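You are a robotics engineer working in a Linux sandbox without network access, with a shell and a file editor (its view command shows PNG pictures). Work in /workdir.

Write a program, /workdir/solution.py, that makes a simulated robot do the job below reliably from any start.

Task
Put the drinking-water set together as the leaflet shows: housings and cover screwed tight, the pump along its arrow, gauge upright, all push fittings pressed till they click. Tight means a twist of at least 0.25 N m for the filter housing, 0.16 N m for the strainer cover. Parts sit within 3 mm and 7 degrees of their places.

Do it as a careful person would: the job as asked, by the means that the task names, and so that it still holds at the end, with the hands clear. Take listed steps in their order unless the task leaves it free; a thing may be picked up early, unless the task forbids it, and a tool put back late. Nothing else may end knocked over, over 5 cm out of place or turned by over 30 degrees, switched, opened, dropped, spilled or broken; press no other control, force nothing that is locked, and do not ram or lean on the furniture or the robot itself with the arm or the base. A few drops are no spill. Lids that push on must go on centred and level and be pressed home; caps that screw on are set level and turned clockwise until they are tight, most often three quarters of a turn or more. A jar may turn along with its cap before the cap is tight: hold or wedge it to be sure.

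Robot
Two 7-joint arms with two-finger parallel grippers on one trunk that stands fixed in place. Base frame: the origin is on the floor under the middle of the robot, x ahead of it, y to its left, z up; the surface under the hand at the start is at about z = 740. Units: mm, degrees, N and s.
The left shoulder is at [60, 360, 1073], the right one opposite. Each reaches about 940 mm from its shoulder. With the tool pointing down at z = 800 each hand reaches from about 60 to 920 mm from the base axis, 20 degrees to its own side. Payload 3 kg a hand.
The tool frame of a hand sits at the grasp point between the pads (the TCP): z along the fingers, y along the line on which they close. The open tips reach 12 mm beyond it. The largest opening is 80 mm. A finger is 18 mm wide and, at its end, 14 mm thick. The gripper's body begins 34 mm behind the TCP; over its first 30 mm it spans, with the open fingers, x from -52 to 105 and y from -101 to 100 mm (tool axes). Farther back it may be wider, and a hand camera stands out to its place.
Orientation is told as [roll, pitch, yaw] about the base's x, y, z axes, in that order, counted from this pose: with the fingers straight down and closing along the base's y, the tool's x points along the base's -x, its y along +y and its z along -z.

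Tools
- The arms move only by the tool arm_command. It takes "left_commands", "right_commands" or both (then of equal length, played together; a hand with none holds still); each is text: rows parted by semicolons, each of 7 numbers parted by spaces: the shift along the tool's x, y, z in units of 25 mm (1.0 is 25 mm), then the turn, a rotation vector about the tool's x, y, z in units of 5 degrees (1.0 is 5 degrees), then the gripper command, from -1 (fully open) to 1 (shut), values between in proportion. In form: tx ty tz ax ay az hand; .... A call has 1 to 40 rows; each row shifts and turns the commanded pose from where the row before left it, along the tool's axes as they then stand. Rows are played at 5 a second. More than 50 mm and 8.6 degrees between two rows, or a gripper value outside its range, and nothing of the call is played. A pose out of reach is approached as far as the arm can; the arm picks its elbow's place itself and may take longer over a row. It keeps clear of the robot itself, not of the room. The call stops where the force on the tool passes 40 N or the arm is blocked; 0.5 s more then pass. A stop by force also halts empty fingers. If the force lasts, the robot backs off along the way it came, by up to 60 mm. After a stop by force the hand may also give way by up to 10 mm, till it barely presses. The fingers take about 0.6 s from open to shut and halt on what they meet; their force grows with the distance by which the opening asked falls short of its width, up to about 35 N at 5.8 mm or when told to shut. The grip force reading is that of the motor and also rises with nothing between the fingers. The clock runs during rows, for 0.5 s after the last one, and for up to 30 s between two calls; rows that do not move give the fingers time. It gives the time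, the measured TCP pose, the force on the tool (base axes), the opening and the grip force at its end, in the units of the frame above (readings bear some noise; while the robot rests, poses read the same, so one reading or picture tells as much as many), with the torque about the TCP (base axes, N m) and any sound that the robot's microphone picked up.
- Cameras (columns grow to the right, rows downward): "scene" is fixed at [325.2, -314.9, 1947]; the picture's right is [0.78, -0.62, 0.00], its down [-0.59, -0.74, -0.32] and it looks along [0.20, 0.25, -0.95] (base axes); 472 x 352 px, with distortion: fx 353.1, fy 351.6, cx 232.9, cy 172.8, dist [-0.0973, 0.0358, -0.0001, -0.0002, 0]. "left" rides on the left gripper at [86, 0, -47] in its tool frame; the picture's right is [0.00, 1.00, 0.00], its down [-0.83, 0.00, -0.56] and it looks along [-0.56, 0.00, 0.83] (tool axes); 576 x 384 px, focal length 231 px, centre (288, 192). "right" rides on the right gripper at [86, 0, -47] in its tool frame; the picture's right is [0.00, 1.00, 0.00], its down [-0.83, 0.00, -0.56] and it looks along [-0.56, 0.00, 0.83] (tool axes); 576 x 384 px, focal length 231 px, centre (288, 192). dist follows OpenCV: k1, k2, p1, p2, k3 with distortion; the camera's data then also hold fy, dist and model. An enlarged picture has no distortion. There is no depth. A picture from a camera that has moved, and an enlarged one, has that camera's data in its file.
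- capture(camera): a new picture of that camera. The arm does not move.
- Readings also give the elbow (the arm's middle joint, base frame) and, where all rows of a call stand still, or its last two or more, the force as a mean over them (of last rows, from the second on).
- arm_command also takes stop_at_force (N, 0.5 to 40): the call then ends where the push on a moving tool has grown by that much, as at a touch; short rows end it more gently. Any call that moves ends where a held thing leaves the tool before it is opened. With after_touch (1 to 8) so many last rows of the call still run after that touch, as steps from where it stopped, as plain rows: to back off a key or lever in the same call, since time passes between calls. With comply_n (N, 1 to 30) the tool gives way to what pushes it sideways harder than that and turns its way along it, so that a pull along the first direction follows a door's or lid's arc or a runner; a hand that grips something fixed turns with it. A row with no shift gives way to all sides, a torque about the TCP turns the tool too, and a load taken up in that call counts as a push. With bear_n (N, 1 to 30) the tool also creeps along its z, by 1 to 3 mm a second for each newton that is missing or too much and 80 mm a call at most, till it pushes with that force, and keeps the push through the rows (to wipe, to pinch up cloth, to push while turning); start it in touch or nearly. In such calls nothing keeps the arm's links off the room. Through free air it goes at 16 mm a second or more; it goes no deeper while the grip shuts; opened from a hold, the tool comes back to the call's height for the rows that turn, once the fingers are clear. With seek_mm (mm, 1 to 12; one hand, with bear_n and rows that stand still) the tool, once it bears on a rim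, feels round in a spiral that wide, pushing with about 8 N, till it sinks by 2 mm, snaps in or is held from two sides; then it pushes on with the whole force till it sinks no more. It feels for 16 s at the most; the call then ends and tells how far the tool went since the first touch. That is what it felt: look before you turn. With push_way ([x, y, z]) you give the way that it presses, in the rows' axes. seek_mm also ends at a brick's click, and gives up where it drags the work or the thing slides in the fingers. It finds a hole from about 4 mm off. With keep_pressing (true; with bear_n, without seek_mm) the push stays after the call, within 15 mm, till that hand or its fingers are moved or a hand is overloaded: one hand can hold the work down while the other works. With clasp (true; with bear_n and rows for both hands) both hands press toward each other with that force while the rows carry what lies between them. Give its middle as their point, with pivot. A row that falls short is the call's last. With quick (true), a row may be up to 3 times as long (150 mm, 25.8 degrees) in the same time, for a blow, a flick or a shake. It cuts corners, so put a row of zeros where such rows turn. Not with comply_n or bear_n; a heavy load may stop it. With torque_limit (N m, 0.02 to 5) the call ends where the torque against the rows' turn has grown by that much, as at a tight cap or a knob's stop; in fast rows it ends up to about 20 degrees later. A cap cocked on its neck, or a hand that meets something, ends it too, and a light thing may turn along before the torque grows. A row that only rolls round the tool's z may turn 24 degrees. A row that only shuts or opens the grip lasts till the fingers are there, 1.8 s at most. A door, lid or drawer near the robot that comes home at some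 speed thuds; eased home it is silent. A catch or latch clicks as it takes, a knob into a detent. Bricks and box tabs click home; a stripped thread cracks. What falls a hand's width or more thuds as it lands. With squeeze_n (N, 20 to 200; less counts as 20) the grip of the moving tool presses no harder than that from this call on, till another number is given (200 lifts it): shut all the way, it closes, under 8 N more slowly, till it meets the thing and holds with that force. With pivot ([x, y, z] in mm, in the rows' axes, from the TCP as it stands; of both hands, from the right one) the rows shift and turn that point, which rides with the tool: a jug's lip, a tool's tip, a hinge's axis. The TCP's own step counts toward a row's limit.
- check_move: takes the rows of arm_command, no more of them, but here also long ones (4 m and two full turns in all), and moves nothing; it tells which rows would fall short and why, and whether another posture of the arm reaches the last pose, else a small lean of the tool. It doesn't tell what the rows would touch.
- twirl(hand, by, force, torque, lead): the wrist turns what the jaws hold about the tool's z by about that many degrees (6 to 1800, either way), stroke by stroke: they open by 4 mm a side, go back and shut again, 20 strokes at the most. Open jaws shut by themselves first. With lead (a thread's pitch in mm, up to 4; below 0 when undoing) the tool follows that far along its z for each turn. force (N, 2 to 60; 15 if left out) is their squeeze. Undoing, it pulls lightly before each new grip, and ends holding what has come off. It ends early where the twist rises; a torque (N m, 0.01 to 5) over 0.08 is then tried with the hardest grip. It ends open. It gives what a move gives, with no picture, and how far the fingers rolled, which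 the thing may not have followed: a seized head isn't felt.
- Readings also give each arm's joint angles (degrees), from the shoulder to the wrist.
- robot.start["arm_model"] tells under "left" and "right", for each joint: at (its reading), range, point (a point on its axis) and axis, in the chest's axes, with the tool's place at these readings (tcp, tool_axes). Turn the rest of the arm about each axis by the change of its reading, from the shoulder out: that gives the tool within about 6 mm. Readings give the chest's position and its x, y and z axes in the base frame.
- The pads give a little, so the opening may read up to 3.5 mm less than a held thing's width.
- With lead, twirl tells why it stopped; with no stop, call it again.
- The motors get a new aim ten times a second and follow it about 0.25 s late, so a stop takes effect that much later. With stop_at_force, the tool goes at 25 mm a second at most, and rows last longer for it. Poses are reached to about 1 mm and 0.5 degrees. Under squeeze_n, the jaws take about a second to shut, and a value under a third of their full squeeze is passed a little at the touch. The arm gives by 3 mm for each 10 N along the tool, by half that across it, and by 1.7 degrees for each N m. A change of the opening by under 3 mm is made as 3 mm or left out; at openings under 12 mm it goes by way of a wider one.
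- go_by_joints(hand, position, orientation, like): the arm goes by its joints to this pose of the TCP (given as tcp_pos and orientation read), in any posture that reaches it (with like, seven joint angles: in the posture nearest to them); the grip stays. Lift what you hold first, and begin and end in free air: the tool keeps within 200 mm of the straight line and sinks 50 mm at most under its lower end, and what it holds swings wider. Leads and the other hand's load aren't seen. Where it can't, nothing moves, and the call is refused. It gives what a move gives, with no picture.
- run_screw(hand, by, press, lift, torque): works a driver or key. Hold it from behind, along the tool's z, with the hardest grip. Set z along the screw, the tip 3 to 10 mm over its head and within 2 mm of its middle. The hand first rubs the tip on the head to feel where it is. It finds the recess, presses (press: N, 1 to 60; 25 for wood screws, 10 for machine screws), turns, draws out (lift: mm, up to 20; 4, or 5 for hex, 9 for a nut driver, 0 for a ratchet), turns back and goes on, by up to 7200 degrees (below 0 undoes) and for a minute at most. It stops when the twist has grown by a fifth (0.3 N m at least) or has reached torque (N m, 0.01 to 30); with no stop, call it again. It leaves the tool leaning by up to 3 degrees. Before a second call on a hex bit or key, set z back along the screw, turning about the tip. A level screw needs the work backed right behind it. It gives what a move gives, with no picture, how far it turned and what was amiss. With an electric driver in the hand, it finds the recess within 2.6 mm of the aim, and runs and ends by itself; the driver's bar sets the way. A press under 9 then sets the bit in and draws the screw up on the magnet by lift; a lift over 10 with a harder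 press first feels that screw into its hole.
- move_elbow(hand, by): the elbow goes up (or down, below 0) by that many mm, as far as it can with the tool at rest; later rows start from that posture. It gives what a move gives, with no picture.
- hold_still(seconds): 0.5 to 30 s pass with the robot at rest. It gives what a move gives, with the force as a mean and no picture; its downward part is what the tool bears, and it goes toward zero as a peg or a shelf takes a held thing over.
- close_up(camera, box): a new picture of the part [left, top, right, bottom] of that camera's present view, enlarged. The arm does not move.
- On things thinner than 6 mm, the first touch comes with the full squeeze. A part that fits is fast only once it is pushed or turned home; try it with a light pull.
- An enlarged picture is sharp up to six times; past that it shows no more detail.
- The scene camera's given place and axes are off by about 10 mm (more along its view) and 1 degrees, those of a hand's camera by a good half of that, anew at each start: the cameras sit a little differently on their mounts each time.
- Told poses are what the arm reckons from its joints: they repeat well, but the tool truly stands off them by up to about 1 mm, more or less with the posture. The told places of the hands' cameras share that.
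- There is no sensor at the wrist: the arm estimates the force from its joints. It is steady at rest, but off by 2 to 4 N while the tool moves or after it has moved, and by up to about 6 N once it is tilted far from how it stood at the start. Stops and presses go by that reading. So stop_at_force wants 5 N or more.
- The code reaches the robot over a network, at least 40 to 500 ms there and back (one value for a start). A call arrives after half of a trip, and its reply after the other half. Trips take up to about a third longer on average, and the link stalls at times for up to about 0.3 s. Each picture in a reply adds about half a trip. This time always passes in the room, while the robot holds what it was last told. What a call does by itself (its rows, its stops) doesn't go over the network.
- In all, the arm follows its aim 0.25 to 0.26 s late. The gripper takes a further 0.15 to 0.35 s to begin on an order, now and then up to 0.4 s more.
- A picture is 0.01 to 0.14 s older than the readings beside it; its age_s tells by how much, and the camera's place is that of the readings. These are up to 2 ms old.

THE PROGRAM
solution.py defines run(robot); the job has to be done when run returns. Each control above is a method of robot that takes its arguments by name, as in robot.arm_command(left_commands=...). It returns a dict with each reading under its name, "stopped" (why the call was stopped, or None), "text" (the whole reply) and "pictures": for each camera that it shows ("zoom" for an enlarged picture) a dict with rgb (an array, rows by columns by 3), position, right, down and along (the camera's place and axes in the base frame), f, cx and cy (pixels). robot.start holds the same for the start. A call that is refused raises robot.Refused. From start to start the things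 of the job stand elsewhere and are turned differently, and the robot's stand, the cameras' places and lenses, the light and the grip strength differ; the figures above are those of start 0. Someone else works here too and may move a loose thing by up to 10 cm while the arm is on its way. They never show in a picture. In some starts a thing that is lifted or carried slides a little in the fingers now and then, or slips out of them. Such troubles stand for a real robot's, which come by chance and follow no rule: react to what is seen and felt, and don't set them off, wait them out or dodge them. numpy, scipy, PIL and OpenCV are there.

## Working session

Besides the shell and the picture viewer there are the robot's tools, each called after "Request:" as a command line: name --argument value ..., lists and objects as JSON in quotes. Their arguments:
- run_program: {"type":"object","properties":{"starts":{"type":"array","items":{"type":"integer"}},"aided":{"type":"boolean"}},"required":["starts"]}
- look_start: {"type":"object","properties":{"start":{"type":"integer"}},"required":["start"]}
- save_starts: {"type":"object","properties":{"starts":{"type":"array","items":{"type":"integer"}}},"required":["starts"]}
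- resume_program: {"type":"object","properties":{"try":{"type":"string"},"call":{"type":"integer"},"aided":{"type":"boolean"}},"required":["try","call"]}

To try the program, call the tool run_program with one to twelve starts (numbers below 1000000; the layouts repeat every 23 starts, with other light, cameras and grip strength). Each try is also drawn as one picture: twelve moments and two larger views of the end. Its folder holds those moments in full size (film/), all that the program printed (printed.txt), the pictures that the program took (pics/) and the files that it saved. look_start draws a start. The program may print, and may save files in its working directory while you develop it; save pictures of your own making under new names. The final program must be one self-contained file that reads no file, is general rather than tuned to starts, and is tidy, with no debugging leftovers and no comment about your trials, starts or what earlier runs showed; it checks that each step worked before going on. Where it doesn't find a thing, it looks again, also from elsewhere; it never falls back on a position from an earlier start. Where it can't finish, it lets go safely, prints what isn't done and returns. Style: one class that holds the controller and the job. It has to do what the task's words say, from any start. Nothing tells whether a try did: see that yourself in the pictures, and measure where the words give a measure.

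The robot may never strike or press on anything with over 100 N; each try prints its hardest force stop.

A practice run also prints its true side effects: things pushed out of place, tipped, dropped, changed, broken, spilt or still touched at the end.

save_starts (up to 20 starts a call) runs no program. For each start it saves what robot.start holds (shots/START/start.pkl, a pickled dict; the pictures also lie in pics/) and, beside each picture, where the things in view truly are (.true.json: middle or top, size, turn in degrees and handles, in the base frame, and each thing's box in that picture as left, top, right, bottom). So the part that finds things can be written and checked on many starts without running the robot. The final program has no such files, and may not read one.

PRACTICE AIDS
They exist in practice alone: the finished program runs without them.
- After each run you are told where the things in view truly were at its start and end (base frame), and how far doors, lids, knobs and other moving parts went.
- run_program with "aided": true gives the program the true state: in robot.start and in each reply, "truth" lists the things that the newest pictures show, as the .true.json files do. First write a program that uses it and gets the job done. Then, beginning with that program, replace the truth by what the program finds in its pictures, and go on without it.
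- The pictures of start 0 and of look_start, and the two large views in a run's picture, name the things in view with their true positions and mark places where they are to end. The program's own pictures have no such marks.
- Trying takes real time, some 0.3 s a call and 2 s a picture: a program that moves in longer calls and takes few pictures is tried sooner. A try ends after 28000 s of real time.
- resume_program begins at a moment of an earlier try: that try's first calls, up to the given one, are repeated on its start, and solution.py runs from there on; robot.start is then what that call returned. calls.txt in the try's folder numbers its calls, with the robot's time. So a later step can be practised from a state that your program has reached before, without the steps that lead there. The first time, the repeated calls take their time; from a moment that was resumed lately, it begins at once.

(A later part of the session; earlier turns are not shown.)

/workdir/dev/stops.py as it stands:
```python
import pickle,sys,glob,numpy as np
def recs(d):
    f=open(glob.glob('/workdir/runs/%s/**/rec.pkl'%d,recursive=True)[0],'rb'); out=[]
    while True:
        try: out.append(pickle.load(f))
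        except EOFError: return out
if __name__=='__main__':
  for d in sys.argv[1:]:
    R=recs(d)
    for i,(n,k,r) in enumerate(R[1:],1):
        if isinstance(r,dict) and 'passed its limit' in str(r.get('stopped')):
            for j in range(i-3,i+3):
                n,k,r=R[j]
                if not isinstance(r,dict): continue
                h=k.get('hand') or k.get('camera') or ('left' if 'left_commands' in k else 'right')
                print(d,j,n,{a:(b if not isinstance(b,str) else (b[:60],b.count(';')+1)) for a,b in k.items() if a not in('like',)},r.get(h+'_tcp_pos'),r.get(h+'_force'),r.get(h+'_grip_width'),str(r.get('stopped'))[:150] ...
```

```bash
cd /workdir && sed -n 1,400p src/70_job.py
```

```text
# ---------------------------------------------------------------- the controller and the job

SEARCH_ORDER = [BOARD, RING, RING, RING, RACK, PUMP, *CARTRIDGES[1:], LINK, LINK, *TAILS, GAUGE, CARTRIDGES[0], MESH,
                HOUSING, HOUSING, HOUSING, COVER]
PARKS = {hand: pose((380, -520 * side, 1080), DOWN) for hand, side in SIDES.items()}


class Assembler:
    """Works with one hand at a time while the other one is parked."""

    def __init__(self, robot):
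        self.robot, self.now = robot, robot.start
        self.hand, self.held, self.clicks = None, None, 0
        self.openings = dict.fromkeys(HANDS, 80.0)
        self.mounts, self.plates = dict.fromkeys(HANDS, np.eye(4)), {}
        self.things, self.floor, self.bench = [], TABLE + 115, None

    # ------------------------------------------------------------ moving

    def call(self, control, **arguments):
        """Works a control and counts the clicks heard; tells why it was stopped, if it was."""
        self.now = getattr(self.robot, control)(**arguments)
        self.clicks += "snap" in str(self.now.get("heard"))
        return self.now["stopped"]

    def read(self, name):
        return np.array(self.now[f"{self.hand}_{name}"])

    def tool(self):
        axes = Rotation.from_euler("xyz", self.read("orientation"), degrees=True).as_matrix()
        return pose(self.read("tcp_pos"), axes @ DOWN)

    def play(self, rows, **options):
        """Plays rows of shifts and turns with the grip as it is; tells why they were stopped, if they were."""
        rows = [[*row, 1 - self.openings[self.hand] / 40] for row in rows]
        for first in range(0, len(rows), 40):
            if self.call("arm_command", **{self.hand + "_commands": rows_text(rows[first:first + 40])}, **options):
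                break
        return self.now["stopped"]

    def line(self, tool, stride=30.0, **options):
        return self.play(rows_through([self.tool(), tool], stride), **options)

    def travel(self, tool, stride, **options):
        """A straight move through free air."""
        if self.line(tool, stride, **options):
            raise RuntimeError(f"the arm was stopped: {self.now['stopped']}")

    def settle(self, tool):
        for _ in range(3):
            if is_near(tool, self.tool(), 0.5, 0.35) or self.line(tool):
                break

    def bear_down(self, force, rows, **options):
        """Pushes straight down for so many rows."""
        return self.play(np.zeros((rows, 6)), bear_n=force, push_way=(-self.tool()[2, :3]).tolist(), **options)

    def jaws(self, opening, **options):
        if opening != self.openings[self.hand]:
            self.openings[self.hand] = opening
            self.play(np.zeros((2, 6)), **options)

    def use(self, hand):
        if self.hand not in (None, hand):
            self.go(PARKS[self.hand])
        self.hand = hand

    def others(self, thing=None):
        return [other for other in self.things if other is not thing and not other.lost]

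    def ease_out(self, height):
        """Lifts the hand slowly out of a place in which it may be caught; a push that dies away is no stop."""
        tool = shifted(self.tool(), height * Z)
        if self.line(tool, 4, stop_at_force=20):
            if norm(self.read("force")) > 12:
                raise RuntimeError("the hand is caught")
            self.travel(tool, 4, stop_at_force=20)

    def go(self, tool, opening=None, detour=True):
        """Takes the tool up, over everything and down to a pose; up there the jaws go to the opening."""
        load = carry(inverse(self.held.grip), self.held.thing.sort.shape.hull) if self.held else np.zeros((0, 3))
        maps = height_maps(self.others(self.held and self.held.thing), max(self.floor, TABLE + 62))
        openings = [self.read("grip_width")] + [opening] * (opening is not None)
        path = plan_route(maps, self.hand, self.read("joint angles"), tool, openings, load)
        if path is not None and self.follow(path, opening):
            if not is_near(tool, self.tool(), 2, 1):
                self.travel(tool, 14)
        elif detour:
            self.go(pose((480, -250 * SIDES[self.hand], 1080), DOWN), opening, detour=False)
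            self.go(tool, opening, detour=False)
        else:
            raise RuntimeError("there is no way for the arm")

    def follow(self, path, opening):
        """Goes up to the start of a way and along it in nearly straight pieces; tells whether it got there."""
        tools, start = arm_at(self.hand, path).tool, 0
        rise = tools[0, 2, 3] - self.tool()[2, 3]
        if rise > 4:
            self.travel(shifted(self.tool(), rise * Z), 30)
        if opening is not None:
            self.jaws(opening)
        for end in straight_pieces(tools[:, :3, 3]):
            angles = Rotation.from_matrix(tools[end, :3, :3] @ DOWN).as_euler("xyz", degrees=True)
            try:
                if self.call("go_by_joints", hand=self.hand, position=tools[end, :3, 3].tolist(),
                             orientation=angles.tolist(), like=path[end].tolist()):
                    raise RuntimeError(f"the arm was stopped: {self.now['stopped']}")
            except self.robot.Refused:
                self.play(rows_through([self.tool(), *tools[end:start:-3][::-1]], 30))
            if not is_near(tools[end], self.tool(), 12, 6):
                return False
            start = end
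        return True

    def go_to_best(self, tools, opening, others, extras=0.0, above=0.0):
        """Goes, with the hand that it suits best, over the easiest of the tool poses; gives its number."""
        maps = height_maps(others, self.floor)
        costs = tool_costs(maps, tools, opening, opening) + extras + self.change_costs()[:, None]
        if not np.isfinite(costs.min()):
            raise RuntimeError("there is no room for the hand")
        side, number = np.unravel_index(costs.argmin(), costs.shape)
        self.use(HANDS[side])
        self.go(shifted(tools[number], above * Z), None if self.held else opening)
        return number

    def can_reach(self, tools, opening, others):
        """Which of the tool poses this hand can come down to."""
        return np.isfinite(tool_costs(height_maps(others, self.floor), tools, opening, opening)[HANDS.index(self.hand)])

    def change_costs(self):
        return np.array([0.0 if hand == self.hand else 0.8 for hand in HANDS])

    def own_hand(self):
        """Costs that rule out the other hand."""
        return np.array([[0.0 if hand == self.hand else np.inf] for hand in HANDS])

    # ------------------------------------------------------------ looking

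    def view_of(self, picture):
        view = make_view(picture, self.mounts[self.hand])
        view.blockers = [(finger_solids(self.read("grip_width"), 1.5), self.tool())]
        return view

    def look(self):
        return self.view_of(self.robot.capture(camera=self.hand)["pictures"][self.hand])

    def zoom(self, point, reach, thing=None):
        """An enlarged view round a point, in which all other things count as hiding what lies behind them."""
        camera = self.tool() @ CAMERA @ self.mounts[self.hand]
        half = np.clip(FOCAL * reach / norm(point - camera[:3, 3]), 32, PICTURE[1] / 2) * PICTURE / PICTURE[1]
        centre = np.clip(pixels(Record(camera=camera, f=FOCAL, centre=PICTURE / 2), point), half, PICTURE - half)
        box = [int(value) for value in np.r_[centre - half, centre + half]]
        view = self.view_of(self.robot.close_up(camera=self.hand, box=box)["pictures"]["zoom"])
        view.blockers += blockers_of(other for other in self.others(thing) if norm(other.frame[:3, 3] - point) < 300)
        return view

    def measure(self, thing, spread, strictness=1.0):
        """Takes a close look at a resting thing and corrects its pose; tells whether it was there."""
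        sort = thing.sort
        view = self.zoom(middle_of(thing), 1.25 * sort.shape.reach + 10, thing)
        fits = fit_twins([view], sort, thing.frame, spread)
        lead = thing.lead + fits[0].score - fits[-1].score
        fit = fits[0] if lead >= 0 else fits[-1]
        if sort is GAUGE:
            fit = fit_part([view], sort, face_label(view, fit.frame), spread)
        seen = fit.score > sort.plain * strictness
        if seen:
            thing.frame, thing.lead = self.surfaced(sort, fit.frame), min(abs(lead), 0.1)
        return seen

    def seat_error(self, view, step, thing):
        """The motion from where a step's place is taken to be to where this hand sees it, behind a thing."""
        blockers = [blocker for blocker in view.blockers if blocker[0] is not BASE.solids] + blockers_of([thing])
        plate = self.plates[self.hand]
        fit = fit_pose([altered(view, blockers=blockers)], PLATE, plate, (1.2, 1.2, 0.6, 0.05, 0.05, 0.1),
                       pivot=carry(plate, (*step.at, 20)), spans=(4, 2, 1.5), contrast=7.0, guesses=100)
        return (fit.frame if fit.score > 0.3 else plate) @ inverse(self.plates["right"])

    def overview(self, hand, middle):
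        """Views of one side of the table, and of the plate from round about."""
        side, y, views = SIDES[hand], middle[1], []
        sights = [((500, y - 20 * side, TABLE), 10, 8, 390), ((500, y - 380 * side, TABLE), 0, 5, 420),
                  ((800, y - 380 * side, TABLE), 0, 32, 470), ((820, y - 80 * side, TABLE), 12, 30, 440),
                  (middle, -20, 48, 260), (middle, 70, 40, 270), (middle, 130, 20, 290)]
        self.use(hand)
        for point, bearing, slant, distance in sights:
            wanted = np.array([bearing * side, slant, distance])
            easiest = (wanted[0] + wrap(heading(point - SHOULDERS[hand]) - wanted[0]), 52, distance + 150)
            tools = np.array([looking(point, *way) for way in np.linspace(wanted, easiest, 7)])
            possible = self.can_reach(tools, 80, self.others())
            if possible.any():
                self.go(tools[possible.argmax()], 80.0)
                views.append(self.look())
        return views

    def look_round(self, point, count=2):
        """Views of a point from different sides."""
        ways = np.array(list(product(range(0, 360, 30), (10, 25, 40, 52), (260, 360, 500))), float)
        tools, views = np.array([looking(point, *way) for way in ways]), []
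        target = Record(camera=pose(np.append(point[:2], TABLE + 12)), blockers=blockers_of(self.others()))
        extras = ways[:, 1] / 30 + ways[:, 2] / 100 + 4 * blocked(target, (tools @ CAMERA)[:, :3, 3])
        for _ in range(count):
            number = self.go_to_best(tools, 80.0, self.others(), extras)
            extras = extras + 3 * ramp(np.abs(wrap(ways[:, 0] - ways[number, 0])), 90, 0)
            views.append(self.look())
        return views

    def prepare(self, views, thing=None, askew=False):
        """Sorts the pixels of views by colour, leaving out the known things but for those that a thing may lie on."""
        bearers = [RACK, BASE, BOARD] if askew else [RACK] if thing and thing.sort is RING else []
        fixtures = [other for other in self.others(thing) if other.sort.name in (BASE.name, LEAFLET.name, BOARD.name)]
        for view in views:
            view.blockers[1:] = blockers_of(fixtures)
            paint(view, self.bench)
        for other in self.others(thing):
            if not any(other.sort is sort for sort in bearers):
                set_aside(views, other.sort.solids, other.frame)
        return views

    def locate_plate(self):
        """The plate's rough pose."""
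        for point in ((560, -60, TABLE), (640, -200, TABLE), (640, 100, TABLE)):
            self.go(looking(point, 10, 10, 400))
            view = self.look()
            found = fit_plate(view, find_plate(view))
            if found:
                return pose(np.append(found.frame[:2, 3], PLATE_TOP), turn(heading(found.frame[:3, 0]) * Z))
        raise RuntimeError("the base plate wasn't found")

    def gauge_camera(self, hand, plate):
        """Measures the plate and how this hand's camera sits on its mount; gives its views of the table."""
        views = self.overview(hand, plate[:3, 3])
        gauged = calibrate(views, plate)
        if gauged is None:
            raise RuntimeError("the base plate can't be measured")
        self.mounts[hand], self.plates[hand] = gauged.mount, gauged.plate
        return [altered(view, camera=view.told @ gauged.mount) for view in views[:4]]

    def survey(self):
        """Finds the plate, gauges both cameras on it and finds everything else."""
        for hand in HANDS:
            self.use(hand)
        plate = self.locate_plate()
        views = self.gauge_camera("right", plate) + self.gauge_camera("left", plate)
        self.bench = plate[:2, 3] + np.array([(-410, -675), (420, 675)])
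        self.note(BASE, self.plates["right"])
        self.note(LEAFLET, find_leaflet(self.prepare(views), plate).frame)
        self.prepare(views)
        for sort in SEARCH_ORDER:
            hit = match(views, sort, sort.rests[:1 + sort.shape.clear], sort.level, self.bench)
            if hit and not hit.sure:
                views += self.prepare(self.look_round(hit.frame[:3, 3]))
            if not (hit and hit.sure):
                hit = match(views, sort, sort.rests, sort.level, self.bench)
            self.note(sort, hit.frame if hit and hit.sure else None)
            if hit and hit.sure:
                set_aside(views, sort.solids, hit.frame)
        self.floor = TABLE

    def note(self, sort, frame):
        """Begins the record of a thing.

        faint: it shows badly from close by; askew: it leans on something; lead: how much better it has fitted than
        its reverse; stuck: how often in a row it has stayed behind; failed: tool poses from which it couldn't be
        taken; doubts: extra costs of its modes.
        """
        self.things.append(Record(sort=sort, frame=frame, lost=frame is None, loose=bool(sort.holds),
                                  faint=False, askew=False, lead=0.0, stuck=0, failed=[], doubts=Counter()))

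    def best_match(self, views, thing, askew):
        """What speaks most for a thing that rests on the table or, with askew, leans somewhere near its last place."""
        sort, rests, levels, area = thing.sort, thing.sort.rests, {thing.sort.level, TABLE}, self.bench
        if askew:
            leans = [tilt * axis for tilt in (-45, -30, -15, 15, 30, 45) for axis in (Y, X)[:1 + (sort.spins < ROUND)]]
            rests = rests + [turn(lean) @ rest for lean in leans for rest in rests]
            levels, area = (TABLE, PLATE_TOP, PLATE_TOP + 15), thing.frame[:2, 3] + np.array([[-220], [220]])
        hits = (match(views, sort, rests, level, area, askew) for level in levels)
        return max(filter(None, hits), key=merit, default=None)

    def seek(self, thing):
        """Looks for a thing that isn't where it was: near by, all over the table, then on and against other things."""
        print(f"looking for the {thing.sort.name}")
        hands = sorted(HANDS, key=lambda hand: thing.frame is None or norm(thing.frame[:3, 3] - SHOULDERS[hand]))
        thing.lost, self.floor, views, seen = True, TABLE + 115, [], []
        try:
            for stage in hands if thing.frame is None else ["near", *hands, "askew"]:
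                askew = stage == "askew"
                if stage in hands:
                    views += self.prepare(self.overview(stage, self.plates[stage][:3, 3]), thing)
                else:
                    seen = [np.append(thing.frame[:2, 3], TABLE)]
                    views = self.prepare(self.look_round(seen[0], 2 + askew), thing, askew)
                hit = self.best_match(views, thing, askew)
                if hit and all(norm(hit.frame[:3, 3] - point) > 100 for point in seen):
                    seen.append(hit.frame[:3, 3])
                    views += self.prepare(self.look_round(seen[-1]), thing, askew)
                    hit = self.best_match(views, thing, askew)
                if hit and hit.sure:
                    self.note_found(thing, hit, views)
                    break
        finally:
            self.floor = TABLE

    def note_found(self, thing, hit, views):
        """Notes a thing's new pose; where it is close to others, it is checked for leaning on them."""
        thing.frame = hit.frame
        if not hit.askew and headroom(height_maps(self.others(), floor=0)[2:3], body_points(thing)) < 0:
            leaning = self.best_match(self.prepare(views, thing, True), thing, True)
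            if leaning and leaning.sure and merit(leaning) > merit(hit) + 0.2:
                hit = leaning
        thing.frame, thing.askew, thing.lost, thing.lead = self.surfaced(thing.sort, hit.frame), hit.askew, False, 0.0
        if thing.sort is GAUGE and thing.frame[2, 2] < 0.95:
            thing.sort = FALLEN_GAUGE

    def surfaced(self, sort, frame):
        """A measured pose, raised if it lies a little under the top of the table or the plate."""
        depth = -distance_to(BASE.solids[:1], carry(inverse(self.plates["right"]) @ frame, sort.shape.hull)).min()
        return on_table(sort, shifted(frame, np.clip(depth, 0, 3) * Z))

    # ------------------------------------------------------------ deciding

    def goal_of(self, step, height=None):
        """The pose of a step's part at a height over the plate; without one, where it is let go."""
        return self.plates["right"] @ pose((*step.at, step.release if height is None else height))

    def is_over(self, thing, step, distance):
        """Whether a thing was last seen about upright at or over a step's place."""
        if thing.frame is None:
            return False
        return thing.frame[2, 2] > 0.85 and norm((thing.frame - self.goal_of(step))[:2, 3]) < distance

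    def built_before(self, step):
        """The parts that will stand on the plate by the time of a step."""
        return [Record(sort=earlier.sort, frame=self.goal_of(earlier, earlier.seat)) for earlier in STEPS[:step.number]]

    def leg_for(self, thing, step, others, lay=False):
        """The next carry of a thing toward a step's place; with lay, one that ends on the table."""
        start = pick_costs(others, thing)
        doubts = [thing.doubts[mode] for mode in range(len(start.costs))]
        starting = start.costs + doubts + np.repeat(self.change_costs(), len(start.holds))
        others = others + self.built_before(step) * lay
        leg = plan_leg(others, thing.sort, start.holds, starting, self.goal_of(step), lay)
        return leg and altered(leg, thing=thing, step=step, tool=start.tools[leg.mode], act=self.bring)

    def move_for(self, thing, step, others, lay=False):
        """A carry for a thing, or else a push after which it can be taken."""
        leg = self.leg_for(thing, step, others, lay)
        if leg or np.isfinite(pick_cost(others, thing)) or hull_of(thing)[:, 2].min() > TABLE + 12:
            return leg
        push = plan_push(others, thing)
        return push and altered(push, thing=thing, last=False, act=self.shove)

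    def move_aside(self, plan, thing, step, lay):
        """A carry for a loose neighbour that, alone or with others, keeps a move for a thing from being planned."""
        def is_free_without(gone):
            rest = [other for other in self.others(thing) if not any(other is one for one in gone)]
            return plan(thing, step, rest, lay)

        places = np.array([thing.frame[:3, 3], self.goal_of(step)[:3, 3]])
        loose = [other for other in self.others(thing) if other.loose]
        near = sorted(loose, key=lambda other: norm(other.frame[:3, 3] - places).min())[:4]
        if not is_free_without(near):
            return None
        in_the_way = [other for other in near if is_free_without([other])] or near
        legs = (self.leg_for(other, last_step(other.sort), self.others(other), lay=True) for other in in_the_way)
        return next(filter(None, legs), None)

    def next_move(self, things, step, lay=False):
        """The best next move for any of the like things, for a neighbour in their way, or out of a tight place."""
        for thing in things:
            if thing.stuck > 1 and (pluck := self.pluck_for(thing)):
                return pluck
        legs = [self.leg_for(thing, step, self.others(thing), lay) for thing in things]
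        if any(legs):
            return min(filter(None, legs), key=lambda leg: leg.cost)
        for thing, plan in product(things, (self.leg_for, self.move_for)):
            move = plan(thing, step, self.others(thing), lay) or self.move_aside(plan, thing, step, lay)
            if move:
                return move
        return next(filter(None, map(self.pluck_for, things)), None)

    def pluck_for(self, thing):
        pluck = plan_pluck(self.others(thing), thing)
        return pluck and altered(pluck, thing=thing, mode=None, last=False, act=self.pluck)

    # ------------------------------------------------------------ handling

    def approach(self, move, opening):
        """Comes over a thing and checks on it; gives the tool's pose for the move, or None if a new plan is needed."""
        thing, expected, middle = move.thing, move.thing.frame, middle_of(move.thing)
        self.use(move.hand)
        self.go(shifted(backed_off(move.tool), 35 * Z), opening)
        spread = (4, 4, 2, 3, 3, 5) if thing.askew else (4, 4, 0.7, 0.3, 0.3, 5)
        if not self.measure(thing, spread, strictness=0.6 if thing.faint else 1.4):
            self.seek(thing)
            thing.faint = norm(middle_of(thing) - middle) < 8
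            return None
        tool = thing.frame @ inverse(expected) @ move.tool
        leeway = (5, 7) if self.can_reach(tool[None], opening, self.others(thing))[0] else (1.2, 1.5)
        return tool if is_near(expected, thing.frame, *leeway) else None
```

```bash
cd /workdir && sed -n 401,800p src/70_job.py
```

```text
    def shove(self, push):
        """Pushes a thing along the table and looks where it has got to."""
        tool = self.approach(push, push.opening)
        if tool is None:
            return
        tool = pose(np.append(tool[:2, 3], push.tool[2, 3]), push.tool[:3, :3])
        self.line(shifted(tool, 60 * Z))
        self.line(tool, 5, stop_at_force=10)
        if self.tool()[2, 3] < tool[2, 3] + 3:
            way = push.end[:3, 3] - push.tool[:3, 3]
            self.line(shifted(self.tool(), way), 4, stop_at_force=14)
            self.line(shifted(self.tool(), -4 * unit(way)))
            push.thing.frame = push.target
        self.line(shifted(self.tool(), 70 * Z))
        self.seek(push.thing)

    def pluck(self, move):
        """Lifts a thing out of a tight place onto the table and looks how it lies there."""
        move.thing.stuck = 0
        if self.take(move):
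            self.set_down()
            self.seek(move.thing)

    def take(self, leg):
        """Picks a thing up; tells whether it is held. Jaws that have shut on nothing open only up in free air."""
        thing, hold = leg.thing, leg.hold
        tool = self.approach(leg, hold.opening)
        if tool is None:
            return False
        thing.faint = False
        self.line(backed_off(tool))
        self.settle(backed_off(tool))
        for _ in range(2):
            if not self.line(tool, 5, stop_at_force=9):
                self.settle(tool)
                break
        if is_near(tool, self.tool(), 3, 3):
            grip = hold.frame @ pose((inverse(tool) @ self.tool())[:3, 3] * (1, 0, 1))
            self.jaws(hold.shut, squeeze_n=thing.sort.squeeze)
            if abs(self.read("grip_width") - hold.width + 1) < hold.leeway:
                self.held, thing.askew = Record(thing=thing, grip=grip, width=self.read("grip_width")), False
                self.travel(backed_off(self.tool(), 15), 5)
                return True
            if self.read("grip_width") > 3:
                self.jaws(hold.opening)
        thing.failed.append(tool)
        self.line(backed_off(self.tool()))
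        return False

    def is_empty(self):
        return self.read("grip_width") < self.held.width - 6

    def check_hold(self):
        """Corrects how the held thing sits in the fingers; gives the view, or None if the thing is gone."""
        thing, tool, in_hand = self.held.thing, self.tool(), inverse(self.held.grip)
        sort, thing.frame = thing.sort, tool @ in_hand
        if self.is_empty():
            return None
        view = self.zoom(middle_of(thing) - 12.5 * Z, 1.15 * sort.shape.reach + 20.5, thing)
        squash = np.diag([1, self.held.width / (2 * sort.solids[0].half[0]) if sort is RING else 1, 1, 1])
        fit = fit_held(view, sort, tool, in_hand @ squash, thing.lead)
        if sort is RING and fit.score < 0.4:
            return None
        if fit.score > sort.plain:
            thing.frame = fit.frame @ inverse(squash)
            self.held.grip = inverse(thing.frame) @ tool
        return view

    def replan_held(self, leg, lay):
        """Plans the rest of a carry anew, for the thing as it now sits in the fingers."""
        sort = leg.thing.sort
        holds = [altered(leg.hold, frame=self.held.grip)] + sort.holds
        starting = np.where(np.arange(2 * len(holds)) == len(holds) * HANDS.index(self.hand), 0, np.inf)
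        new = plan_leg(self.others(leg.thing), sort, holds, starting, self.goal_of(leg.step), lay)
        if new is None:
            raise RuntimeError(f"the {sort.name} sits badly in the fingers")
        leg.hold, leg.last, leg.target = new.hold, new.last, new.target

    def bring(self, leg):
        """Carries a thing to its place or to a spot on the table; tells whether it is at its place."""
        thing, step, misses = leg.thing, leg.step, 0
        if not self.take(leg):
            return False
        for _ in range(8):
            hover = step.entry + 8 - step.release if leg.last else 20
            self.go(shifted(leg.target @ self.held.grip, hover * Z))
            view = self.check_hold()
            if view is None:
                raise RuntimeError(f"the {thing.sort.name} has slipped out")
            if not is_near(leg.hold.frame, self.held.grip, 5, 5):
                self.replan_held(leg, lay=not leg.last)
                continue
            target = self.seat_error(view, step, thing) @ leg.target if leg.last else leg.target
            put = self.slip_on if leg.last and thing.sort is RING else self.lower
            short = put(target @ self.held.grip, hover, feel=misses > 0)
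            if self.is_empty():
                raise RuntimeError(f"the {thing.sort.name} has slipped out")
            if short < 3 or not leg.last:
                thing.frame = target
                self.let_go(leg.hold.release)
                return leg.last
            self.line(shifted(target @ self.held.grip, hover * Z), 8)
            misses += 1
            self.reconsider(leg, misses, short)
        raise RuntimeError(f"the {thing.sort.name} can't be put down")

    def reconsider(self, leg, misses, short):
        """Sends a held thing back to the table once it has stopped short of its place too often."""
        thing = leg.thing
        if misses == 2 and thing.sort.shape.clear and short > 30:
            print(f"the {thing.sort.name} seems to be upside down")
            self.held.grip, thing.lead = thing.sort.twin @ self.held.grip, 0.2
            self.replan_held(leg, lay=True)
        elif misses == 3:
            thing.doubts[leg.mode] += 6
            self.replan_held(leg, lay=True)

    def lower(self, tool, hover, feel=False):
        """Sets the held thing straight down, with feel feeling round for the way in; gives how far it fell short."""
        self.settle(shifted(tool, hover * Z))
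        if hover > 40 and not self.line(shifted(tool, 14 * Z), 4, stop_at_force=8):
            self.settle(shifted(tool, 14 * Z))
        for attempt in range(2):
            if attempt and feel:
                self.bear_down(8, rows=2, seek_mm=4)
            self.line(shifted(self.tool(), (tool[2, 3] - 3 - self.tool()[2, 3]) * Z), 2, stop_at_force=7)
            if self.tool()[2, 3] < tool[2, 3] + 3:
                break
        return self.tool()[2, 3] - tool[2, 3]

    def slip_on(self, tool, hover, feel):
        """Lets a ring grow nearly round just over its head and guides it on; gives how far it fell short."""
        short = self.lower(shifted(tool, 11 * Z), hover - 11, feel)
        if short < 3:
            self.jaws(RING_EASED)
            self.line(shifted(tool, -3 * Z), 2, stop_at_force=7)
        return short

    def let_go(self, opening):
        """Opens the jaws and leaves. Beside a cup they first sink a little, which strips it off a clinging pad."""
        thing, tool, self.held = self.held.thing, self.tool(), None
        self.jaws(opening)
        if thing.sort.shape.clear:
            room = headroom(height_maps(self.others())[:1], hand_points(tool[None], opening)).item()
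            self.line(shifted(tool, -np.clip(room - 2, 2, 8) * Z), 3, stop_at_force=9)
        self.line(backed_off(tool), 12)
        self.line(shifted(self.tool(), 25 * Z))

    def set_down(self):
        """Puts the held thing on the table as it is."""
        thing, axes = self.held.thing, (self.tool() @ inverse(self.held.grip))[:3, :3]
        opening = min(80.0, float(self.held.width) + (38 if thing.sort is RING else 16))
        tools = lay_poses(height_maps(self.others(thing)), altered(thing.sort, rests=[axes], spins=1)) @ self.held.grip
        tools = shifted(tools, max(0, TABLE + 2 - hand_points(tools[:1], opening)[..., 2].min()) * Z)
        self.lower(tools[self.go_to_best(tools, opening, self.others(thing), self.own_hand(), above=45)], 45)
        thing.frame = self.tool() @ inverse(self.held.grip)
        self.let_go(opening)

    # ------------------------------------------------------------ making fast

    def tuck(self, thing, step):
        """Strokes a ring that hangs on its head down, a fingertip on its high side; tells whether it lies flat."""
        seat, yaws = thing.frame, np.arange(0, 360, 15)
        tools, tried = self.goal_of(step, step.seat) @ pose(17.5 * Z, about(2, yaws) @ DOWN), np.zeros(len(yaws))
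        for attempt in range(12):
            view = self.zoom(seat[:3, 3], 50, thing)
            flat, hanging = fit_part([view], RING, seat, (1.5, 1.5, 1.5, 1, 1, 0.1)), fit_hanging(view, seat)
            if flat.score > max(0.38, hanging.score) and is_near(seat, flat.frame, 3, 4):
                return True
            if hanging.score < 0.38 and attempt > 2:
                break
            high = unit(-hanging.frame[:3, 2] * (1, 1, 0))
            extras = tried + 6 * np.abs(tools[:, :3, 0] @ high)
            number = self.go_to_best(tools, 47.0, self.others(thing), extras, above=35)
            tried[number] += 2
            tool = pose(seat[:3, 3] + 17.5 * Z - high, tools[number, :3, :3])
            self.settle(shifted(tool, 22 * Z))
            if self.line(shifted(tool, -2 * Z), 2, stop_at_force=9) and self.tool()[2, 3] > tool[2, 3] + 4:
                drag = [*(high @ tool[:3, :3] * 0.7 / 25), 0, 0, 0]
                self.play(np.outer([0, 0, 1, 1, 1, 1, 0, 0, 0, -1, -1, -1, -1], drag), bear_n=16)
            self.line(shifted(self.tool(), 4 * Z))
            self.jaws(54.0)
            self.line(shifted(tool, 50 * Z), 10)
        return False

    def screw(self, thing, step):
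        """Turns a cup down till it is tight, coming anew if the hand is thrown off; tells whether it is tight."""
        hold, yaws, turned = thing.sort.holds[0], np.arange(0, 360, 10), 0.0
        tools, opening = self.goal_of(step) @ pose(axes=about(2, yaws)) @ hold.frame, hold.width + 18.0
        lowest = shifted(tools, (step.seat - step.release) * Z)
        free = headroom(height_maps(self.others(thing), filled=thing)[:1], hand_points(lowest, opening))[0] > 0
        arcs = np.array([np.abs(wrap(yaws[~free] - yaw)).min(initial=110) - 10 for yaw in yaws])
        seventh = np.array([posture(hand, lowest).joints[:, 6] for hand in HANDS])
        arcs = np.minimum(arcs, np.minimum(seventh - LIMITS[0, 6], LIMITS[1, 6] - seventh) - 35)
        extras = np.where(arcs >= 20, -arcs / 15, np.inf)
        for _ in range(5):
            number = self.go_to_best(lowest, opening, self.others(thing), extras, above=55)
            extras[:, number] += 1
            arc = arcs[HANDS.index(self.hand), number]
            view = self.zoom(carry(self.plates[self.hand], (*step.at, 20)), 110, thing)
            top = self.seat_error(view, step, thing) @ tools[number] @ pose(axes=turn(-arc * Z))
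            turned, tight = self.wind(thing, step, top, 2 * arc, turned)
            self.ease_out(55)
            if tight and turned > 0.8 * step.turns:
                return True
        return False

    def wind(self, thing, step, top, stroke, turned):
        """Comes down round a cup and turns it stroke by stroke; gives its whole turn and whether it is tight."""
        def start():
            return shifted(top, -THREAD_PITCH * min(turned, step.turns) / 360 * Z)

        opening = self.openings[self.hand]
        self.line(shifted(start(), 40 * Z))
        self.line(start(), 5, stop_at_force=9)
        while turned < 2 * step.turns and is_near(start(), self.tool(), 4, 3):
            self.settle(start())
            self.call("twirl", hand=self.hand, by=float(stroke), force=15, torque=step.torque, lead=THREAD_PITCH)
            rolled, tight = self.now.get("fingers rolled", 0), "torque asked" in str(self.now["stopped"])
            turned, self.openings[self.hand] = turned + rolled, float(self.read("grip_width"))
            caught = norm((self.tool() - top)[:2, 3]) > 3.5 and not self.rock_loose(thing, top, opening - 6)
            if self.openings[self.hand] < opening - 5 and not caught:
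                self.jaws(opening)
            if caught or tight or rolled < 3:
                return turned, tight
            self.play(np.tile([0, 0, 0, 0, 0, -rolled / 50], (10, 1)))
            self.line(start())
        return turned, False

    def rock_loose(self, thing, top, opening):
        """Rocks the hand, toward where it has more room, till a clinging pad comes off a cup; tells whether it did."""
        self.jaws(opening)
        tilted = self.tool() @ pose(axes=about(1, np.array([-12, 12])))
        side = (-1, 1)[headroom(height_maps(self.others(thing))[:1], hand_points(tilted, opening)).argmax()]
        for angle in (9, 14, 20):
            if self.play(np.outer([side] * angle + [-side] * angle, [0, 0, 0, 0, 0.2, 0])):
                break
            if norm((self.tool() - top)[:2, 3]) < 2.5:
                return True
        return False

    def press(self, thing, step):
        """Presses a fitting home with the shut fingertips; tells whether it clicked."""
        leans = [np.eye(3)] + [turn(tilt * axis) for tilt in (6, 12, 20) for axis in (X, -X, Y, -Y)]
        axes = np.array([turn(yaw * Z) @ DOWN @ lean for yaw in range(0, 360, 15) for lean in leans])
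        tilts, steady = angle_between(axes[:, :, 2], -Z), True
        for point in thing.sort.presses * 2:
            if self.clicks or not steady:
                break
            top = carry(self.goal_of(step, step.seat), point)
            tools = pose(top - 12.3 * axes[:, :, 2], axes)
            clear = headroom(height_maps([thing])[:1], hand_points(shifted(tools, 9 * Z), 0))[0] > 0
            tool = tools[self.go_to_best(tools, 0.0, self.others(thing), np.where(clear, tilts / 6, np.inf), above=20)]
            steady = self.push_home(self.seat_error(self.zoom(top - 25 * Z, 70, thing), step, thing) @ tool)
            if not steady:
                self.jaws(24.0)
            self.ease_out(25)
        return self.clicks > 0

    def push_home(self, tool):
        """Pushes ever harder till there is a click; tells whether the fingertips met the part and stayed on it."""
        self.settle(shifted(tool, 15 * Z))
        steady = self.line(shifted(tool, -8 * Z), 2, stop_at_force=6)
        for force in (16, 24, 30):
            if steady and not self.clicks:
                steady = not self.bear_down(force, rows=8) and self.read("grip_width") < 0.5
        return steady

    # ------------------------------------------------------------ the job

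    def carry_out(self, move):
        """Makes a move; tells whether the thing is now at its place, or has fallen there as far as can be seen."""
        thing, start = move.thing, middle_of(move.thing)
        try:
            return move.act(move)
        except RuntimeError as mishap:
            print(mishap)
        self.play(np.zeros((3, 6)))
        if self.held and self.check_hold():
            thing.doubts[move.mode] += 4
            self.set_down()
            return False
        self.held = None
        self.seek(thing)
        thing.stuck = thing.stuck + 1 if norm(middle_of(thing) - start) < 20 else 0
        if move.last and self.is_over(thing, move.step, 20 if thing.lost else 5):
            thing.frame = move.target
            return True
        return False

    def clear_the_back(self):
        """Brings forward the parts that the growing set would shut in."""
        fixed, loose = ([thing for thing in self.others() if thing.loose == wanted] for wanted in (False, True))
        for thing in sorted(loose, key=lambda thing: -thing.sort.shape.reach):
            step = last_step(thing.sort)
            later = fixed + self.built_before(step)
            for _ in range(7):
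                if thing.lost or pick_cost(later, thing) < min(pick_cost(fixed, thing), 20) + 1.5:
                    break
                move = self.next_move([thing], step, lay=True)
                if move is None:
                    break
                self.carry_out(move)

    def fetch(self, step):
        """Makes the next move toward a step; gives the part if it is then at its place.

        A ring that has fallen round a head stays there.
        """
        things = [thing for thing in self.things if thing.sort.name == step.sort.name and thing.loose]
        if step.sort is RING:
            for thing in things:
                if self.is_over(thing, step, 5):
                    thing.frame = self.goal_of(step)
                    return thing
            heads = [other for other in STEPS if other.sort is RING]
            things = [thing for thing in things if not any(self.is_over(thing, head, 5) for head in heads)]
        for sought in [None] + things:
            if sought:
                self.seek(sought)
            move = self.next_move([thing for thing in things if not thing.lost], step)
            if move:
                return move.thing if self.carry_out(move) else None
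        raise RuntimeError(f"there is no way to fetch the {step.sort.name}")

    def fasten(self, thing, step):
        """Makes a part fast that was let go at its place; tells whether it is, or gives None to have it taken again."""
        thing.sort = step.sort
        seat = thing.frame = shifted(thing.frame, (step.landing - step.release) * Z)
        if step.finish in (None, "press"):
            seen = self.measure(thing, (1.5, 1.5, 1.5, 1, 1, 2))
            if not is_near(seat, thing.frame, 4, 5) or (not seen and self.has_strayed(thing, step)):
                return None
        if step.finish is None:
            return not thing.lost
        if getattr(self, step.finish)(thing, step):
            return True
        return None if not thing.lost and self.has_strayed(thing, step) else False

    def has_strayed(self, thing, step):
        """Looks for a part and tells whether it is found away from its place."""
        self.seek(thing)
        return not (thing.lost or self.is_over(thing, step, 5))

    def mount(self, step):
        """Does one step of the leaflet; tells whether it is sure to be done."""
        for _ in range(14):
            self.clicks = 0
            thing = self.fetch(step)
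            done = thing and self.fasten(thing, step)
            if done is not None:
                thing.frame, thing.loose, thing.lost = self.goal_of(step, step.seat), False, False
                return done
        raise RuntimeError(f"the {step.sort.name} can't be brought to its place")

    def withdraw(self):
        """Sets down what the hand still holds and takes the hand away."""
        try:
            self.ease_out(25)
            if self.held:
                self.set_down()
            self.go(PARKS[self.hand])
        except (RuntimeError, self.robot.Refused) as trouble:
            print(f"the hand stays where it is: {trouble}")

    def run(self):
        """Does the leaflet's steps in their order and tells what isn't done."""
        undone = list(STEPS)
        try:
            self.survey()
            self.clear_the_back()
            for step in STEPS:
                if self.mount(step):
                    undone = [other for other in undone if other is not step]
                    print(f"{step.sort.name}: in place")
                else:
                    print(f"{step.sort.name}: put on, but not seen or felt to be home")
        except (RuntimeError, self.robot.Refused) as trouble:
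            print(f"stopped: {trouble}")
        self.withdraw()
        print("not done: " + ", ".join(step.sort.name for step in undone) if undone else "the set is together")


def run(robot):
    Assembler(robot).run()
```

```bash
cd /workdir && cat dev/play.py dev/mem.py dev/tplay.py dev/x_rec.py dev/ed.py
```

```text
"""play.py SRCDIR rundir.. : replays recorded replies against the code and compares the calls"""
import sys,glob,numpy as np,time
sys.path.insert(0,'/workdir/dev')
from stops import recs
class Diverged(BaseException): pass
def same(a,b):
    if isinstance(a,str) and a[:1] in '-0123456789':
        a,b=(np.array(x.replace(';',' ').split(),float) for x in (a,b)); return a.shape==b.shape and np.allclose(a,b,atol=2e-3)
    if isinstance(a,str): return a==b
    return np.allclose(a,b,atol=2e-2)
class Fake:
    class Refused(Exception): pass
    def __init__(s,R): s.R,s.start,s.i=R,R[0],0
    def __getattr__(s,name):
        def call(**k):
            s.i+=1
            if s.i>=len(s.R): raise Diverged('more calls')
            n,k0,r=s.R[s.i]
            if n!=name or set(k)!=set(k0) or not all(same(k[x],k0[x]) for x in k): raise Diverged('%d: %s %s\n vs %s %s'%(s.i,name,str(k)[:300],n,str(k0)[:300]))
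            if isinstance(r,str): raise s.Refused(r)
            return r
        return call
def code(d,extra=''):
    g={}; src=''.join(open(f).read() for f in sorted(glob.glob(d+'/*.py'))) if not d.endswith('.py') else open(d).read()
    exec(compile(src+extra,'solution','exec'),g); return g
if __name__=='__main__':
    for d in sys.argv[2:]:
        x=glob.glob('/workdir/dev/extra_%s.py'%d[:3])
        g=code(sys.argv[1],open(x[0]).read() if x else ''); out=[]; g['print']=lambda *a: out.append(' '.join(map(str,a)))
        r=Fake(recs(d)); t=time.time()
        try: g['run'](r); print(d,'same' if r.i==len(r.R)-1 else 'SHORT',r.i,out[-1],'%.0fs'%(time.time()-t))
        except Diverged as e: print(d,'DIVERGED',e,out[-1:])
"""mem.py SRC run maxcall: peak memory per phase in a replay (streams the recording)"""
import sys,resource,pickle,glob,time; sys.path.insert(0,'/workdir/dev')
from play import *
class Lazy:
    def __init__(s,d,n):
        s.f=open(glob.glob('/workdir/runs/%s/rec.pkl'%d)[0],'rb'); s.k=-1; s.n=n
    def __len__(s): return s.n
    def __getitem__(s,i):
        while s.k<i: s.cur=pickle.load(s.f); s.k+=1
        m=resource.getrusage(0).ru_maxrss//1024
        return s.cur
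t=time.time()
g=code(sys.argv[1])
try: g['run'](Fake(Lazy(sys.argv[2],int(sys.argv[3]))))
except (Diverged,EOFError) as e: print('end',e)
print('peak',resource.getrusage(0).ru_maxrss//1024,'%.0fs'%(time.time()-t))
"""tplay.py rundir [maxcall] [SRC]: traced replay into /tmp/tp_<rundir>/ (default source: the run's own)"""
import sys,os,pickle; sys.path.insert(0,'/workdir/dev')
from play import *
class Lazy:
    def __init__(s,d,n): s.f=open('/workdir/runs/%s/rec.pkl'%d,'rb'); s.k=-1; s.n=n
    def __len__(s): return s.n
    def __getitem__(s,i):
        while s.k<i:
            try: s.cur=pickle.load(s.f)
            except EOFError: raise Diverged('end')
            s.k+=1
        return s.cur
def tplay(d,n=99999,src=None,extra=''):
    own=open('/workdir/runs/%s/solution.py'%d).read().split('# ---- dev: record all calls')[0]
    if src: own=''.join(open(f).read() for f in sorted(glob.glob(src+'/*.py')))+''.join(own.partition('# ---- dev: injected')[1:])
    a,m,b=own.partition('# ---- dev: injected')
    os.system('rm -rf /tmp/tp_%s; mkdir -p /tmp/tp_%s'%(d,d))
    text=a+open('/workdir/dev/trace.py').read()+'RESUME=""\nUNTIL=99\n'+m+b.replace('_N=[0]','')+extra
    open('/tmp/tp_%s/code.py'%d,'w').write(text)
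    g={}; exec(compile(text,'/tmp/tp_%s/code.py'%d,'exec'),g)
    os.chdir('/tmp/tp_'+d)
    try: g['run'](Fake(Lazy(d,n+1)))
    except Diverged as e: print(e)
    return g
if __name__=='__main__': tplay(sys.argv[1],*([int(sys.argv[2])]+sys.argv[3:] if sys.argv[2:] else []))

# ---- dev: record all calls
import pickle as _pk
class _Rec:
    def __init__(s, robot):
        s._r, s.start, s.Refused = robot, robot.start, robot.Refused
        s._f = open('rec.pkl', 'wb'); _pk.dump(dict(robot.start), s._f)
    def __getattr__(s, name):
        def call(**k):
            try: r = getattr(s._r, name)(**k)
            except s.Refused as e:
                _pk.dump((name, k, str(e)), s._f); s._f.flush(); raise
            _pk.dump((name, k, dict(r)), s._f); s._f.flush()
            return r
        return call
def run(robot):
    Assembler(_Rec(robot)).run()
def sub(f,a,b,n=1):
    import glob
    f=glob.glob('/workdir/src/%s*'%f)[0]; s=open(f).read(); assert a in s,(f,a); open(f,'w').write(s.replace(a,b,n))
```

```bash
cd /workdir && time timeout 550 python3 dev/play.py /workdir/src 083_start185 2>&1 | tail -8
```

```text
083_start185 same 843 the set is together 96s
real	1m36.153s
user	1m58.020s
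sys	0m1.280s
```

```bash
cd /workdir; cat dev/trace.py; ls runs/083_start192 runs/083_start187; cat runs/083_start192/printed.txt; cat runs/083_start187/printed.txt; tail -3 runs/083_start187/calls.txt
```

```text
# ---------------- dev tracing
import time as _time, pickle as _pickle, traceback as _tb
np.set_printoptions(precision=1, suppress=True, linewidth=220)
_D = [0]
_N = [0]
_PIC = [0]
def _f(fr):
    if fr is None: return 'None'
    return '%s ax%s yaw%.0f' % (fr[:3, 3], np.round(fr[:3, 2] * 100), heading(fr[:3, 0]))
def _desc(t): return '%d%s%s' % (round(angle_between(t[:3, 2], -Z)), '' if abs(t[2, 0]) < .05 else 'h' if t[2, 0] > 0 else 'l', 'r' if abs(t[2, 1]) > .1 else '')
import builtins as _b
_LOG = []
def _p(*a):
    with open('trace.txt', 'a') as f: f.write('  ' * _D[0] + ' '.join(str(x) for x in a) + '\n')
def print(*a):
    with open('trace.txt', 'a') as f: f.write(' '.join(str(x) for x in a) + '\n')
    if not str(a[0]).endswith('in place'): _b.print(*a)
def _wrap(name, before=None, after=None):
    old = getattr(Assembler, name)
    def new(s, *a, **k):
        if before: _p('>', name, 't=%.0f c=%d' % (s.now['time'], _N[0]), before(s, *a, **k))
        _D[0] += 1
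        try: r = old(s, *a, **k)
        finally: _D[0] -= 1
        if after: _p('<', name, after(s, r, *a, **k))
        return r
    setattr(Assembler, name, new)
_oldcall = Assembler.call
def _call(s, control, **k):
    _N[0] += 1
    try: r = _oldcall(s, control, **k)
    except s.robot.Refused as e:
        _p('REFUSED', control, e); raise
    o = {a: b for a, b in k.items() if not a.endswith('commands') and a not in ('position', 'orientation', 'like', 'hand')}
    if r or s.now.get('heard') or control == 'twirl' or 'bear_n' in o or 'squeeze_n' in o:
        _p('.', control, o, 'c=%d t=%.1f' % (_N[0], s.now['time']), 'tcp', s.read('tcp_pos'), 'F', s.read('force'), 'w', s.read('grip_width'), 'heard', s.now.get('heard'), 'rolled', s.now.get('fingers rolled'), 'STOP', r and r.split(': ')[-1][:48])
    return r
Assembler.call = _call
_oldview = Assembler.view_of
def _view(s, p):
    _N[0] += 1; _PIC[0] += 1
    return _oldview(s, p)
Assembler.view_of = _view
_LOUD = [0]
_oldfit = fit_pose
_FITS = []
def fit_pose(views, model, frame, spread, **k):
    r = _oldfit(views, model, frame, spread, **k)
    if _LOUD[0]:
        _p('fit pic%d' % _PIC[0], 'plate' if model is PLATE else '', 'score %.2f' % r.score, r.values)
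        v = views[0]
        im = np.clip(v.rgb[:, :, ::-1], 0, 255).astype('u1').copy()
        for q in seen_edges(v, model, r.frame).spots: cv2.circle(im, tuple((q * 8).round().astype(int).tolist()), 5, (0, 255, 255), -1, cv2.LINE_AA, 3)
        _FITS.append(1); cv2.imwrite('f%03d_%d.jpg' % (_PIC[0], len(_FITS)), im, [1, 80])
    return r
def _loud(name):
    old = getattr(Assembler, name)
    def new(s, *a, **k):
        _LOUD[0] += 1
        try: return old(s, *a, **k)
        finally: _LOUD[0] -= 1
    setattr(Assembler, name, new)
for _n in ('measure', 'seat_error', 'check_hold', 'tuck'): _loud(_n)
def _state(s):
    return dict(mounts=s.mounts, plates=s.plates, bench=s.bench, hand=s.hand, openings=s.openings, things=[(t.sort.name, t.frame, t.lost, t.loose) for t in s.things])
def _save(s, *a, **k):
    _pickle.dump(_state(s), open('state%04d.pkl' % _N[0], 'wb')); return ''
_wrap('survey', lambda s: '', lambda s, r: _save(s) + str({h: (s.mounts[h][:3, 3], turn_of(s.mounts[h][:3, :3]), _f(s.plates[h])) for h in SIDES}) + ''.join('\n    %s %s' % (t.sort.name, _f(t.frame)) for t in s.things))
_wrap('mount', lambda s, st: _save(s) + '%d %s' % (st.number, st.sort.name), lambda s, r, st: r)
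_wrap('bring', lambda s, l: '%s %s %s>%s mode %d cost %.1f last %s from %s to %s' % (l.thing.sort.name, l.hand, _desc(l.tool), _desc(l.target @ l.hold.frame), l.mode, l.cost, l.last, _f(l.thing.frame), _f(l.target)), lambda s, r, l: r)
_wrap('shove', lambda s, p: '%s %s %s open %d by %s' % (p.thing.sort.name, p.hand, _desc(p.tool), p.opening, (p.target - p.thing.frame)[:3, 3]), lambda s, r, p: _f(p.thing.frame))
_wrap('take', None, lambda s, r, l: '%s %s w %s' % (r, _f(l.thing.frame), s.read('grip_width')))
_wrap('seek', lambda s, t: t.sort.name, lambda s, r, t: '%s %s' % (t.lost, _f(t.frame)))
_wrap('lower', None, lambda s, r, tool, *a, **k: '%s off %s F %s' % (r < 3, (s.tool() - tool)[:3, 3], s.read('force')))
_wrap('tuck', lambda s, *a: '', lambda s, r, *a: r)
_wrap('fasten', None, lambda s, r, t, st: '%s %s' % (r, carry(inverse(s.plates[s.hand] @ pose((*st.at, st.seat))), t.frame[:3, 3])))
_wrap('replan_held', lambda s, l, lay: 'grip off %s %s' % ((s.held.grip - l.hold.frame)[:3, 3], turn_of(l.hold.frame[:3, :3].T @ s.held.grip[:3, :3])), lambda s, r, l, lay: l.last)
_wrap('screw', lambda s, *a: '', lambda s, r, *a: r)
_wrap('press', lambda s, *a: '', lambda s, r, *a: r)
_wrap('set_down', lambda s: '')
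_wrap('pluck', lambda s, m: '%s %s %s w %.0f open %.0f at %s y %s' % (m.thing.sort.name, m.hand, _desc(m.tool), m.hold.width, m.hold.opening, m.hold.frame[:3, 3], m.hold.frame[:3, 1]), lambda s, r, m: _f(m.thing.frame))
_wrap('look_round', lambda s, p, *a: p)
_oldhang = fit_hanging
def fit_hanging(v, seat):
    l, _LOUD[0] = _LOUD[0], 0
    r = _oldhang(v, seat); _LOUD[0] = l
    _p('hanging %.2f high at %.0f' % (r.score, heading(-r.frame[:3, 2]))); return r
_oldmatch = match
def match(views, sort, *a):
    h = _oldmatch(views, sort, *a)
    _p('match', sort.name, h and '%.2f %.2f %s %s' % (h.share, h.score, h.sure, _f(h.frame)))
    return h
_oldcal = calibrate
def calibrate(v, p):
    r = _oldcal(v, p); _p('calibrate', len(v), r and r.mount[:3, 3]); return r
_KINDS = {k.name: k for k in [BASE, LEAFLET] + SEARCH_ORDER}
def run(robot):
    s = Assembler(robot)
    try:
        if RESUME:
            st = _pickle.loads(bytes.fromhex(RESUME))
            def survey():
                s.mounts, s.plates, s.bench, s.hand, s.openings, s.floor = st['mounts'], st['plates'], st['bench'], st['hand'], st['openings'], TABLE
                for name, fr, lost, loose in st['things']:
                    s.note(_KINDS[name], fr); s.things[-1].lost, s.things[-1].loose = lost, loose
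            s.survey = survey
            _N[0] = st['calls']
            if st['first']: s.clear_the_back = lambda: None
        else: st = dict(first=0)
        old = s.mount
        s.mount = lambda step: old(step) if st['first'] <= step.number < UNTIL else step.number == UNTIL and _save(s) or True
        if 'experiment' in globals(): s.survey(); experiment(s)
        else: s.run()
    except Exception:
        print(_tb.format_exc())
    finally:
        globals()['S'] = s
    print('cpu %.0f calls %d' % (_time.process_time(), _N[0]))
_wrap('slip_on', None, lambda s, r, tool, *a, **k: 'off %s w %s' % ((s.tool() - tool)[:3, 3], s.read('grip_width')))
_wrap('rock_loose', lambda s, *a: '', lambda s, r, *a: r)
runs/083_start187:
calls.txt
film
film.png
pics
printed.txt
rec.pkl
replay.txt
solution.py

runs/083_start192:
calls.txt
film
film.png
pics
printed.txt
rec.pkl
replay.txt
solution.py
the strainer cover has slipped out
looking for the strainer cover
the arm was stopped: stopped (right hand): the held thing left the tool; the commanded pose is now the measured one
looking for the seal ring
the seal ring has slipped out
looking for the seal ring
seal ring: in place
seal ring: in place
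the arm was stopped: stopped (left hand): the held thing left the tool; the commanded pose is now the measured one
looking for the seal ring
the seal ring has slipped out
looking for the seal ring
looking for the seal ring
stopped: there is no way to fetch the seal ring
not done: seal ring, white cartridge, black cartridge, orange cartridge, filter housing, filter housing, filter housing, strainer mesh, strainer cover, pump, link pipe, link pipe, blue hose tail, green hose tail, gauge
30 51.7 s capture
31 53.4 s go_by_joints
32 53.5 s capture
```

```bash
cd /workdir && time timeout 550 python3 dev/mem.py /workdir/src 083_start192 348 2>&1 | tail -28
```

```text
0 93 MB now 93 0s
2 109 MB now 109 0s
4 176 MB now 140 1s
18 224 MB now 194 3s
33 308 MB now 233 46s
the strainer cover has slipped out
looking for the strainer cover
the arm was stopped: stopped (right hand): the held thing left the tool; the commanded pose is now the measured one
looking for the seal ring
the seal ring has slipped out
looking for the seal ring
seal ring: in place
seal ring: in place
the arm was stopped: stopped (left hand): the held thing left the tool; the commanded pose is now the measured one
looking for the seal ring
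the seal ring has slipped out
looking for the seal ring
looking for the seal ring
326 411 MB now 233 113s
stopped: there is no way to fetch the seal ring
not done: seal ring, white cartridge, black cartridge, orange cartridge, filter housing, filter housing, filter housing, strainer mesh, strainer cover, pump, link pipe, link pipe, blue hose tail, green hose tail, gauge
peak 411 144s
real	2m24.667s
user	2m36.663s
sys	0m1.317s
```

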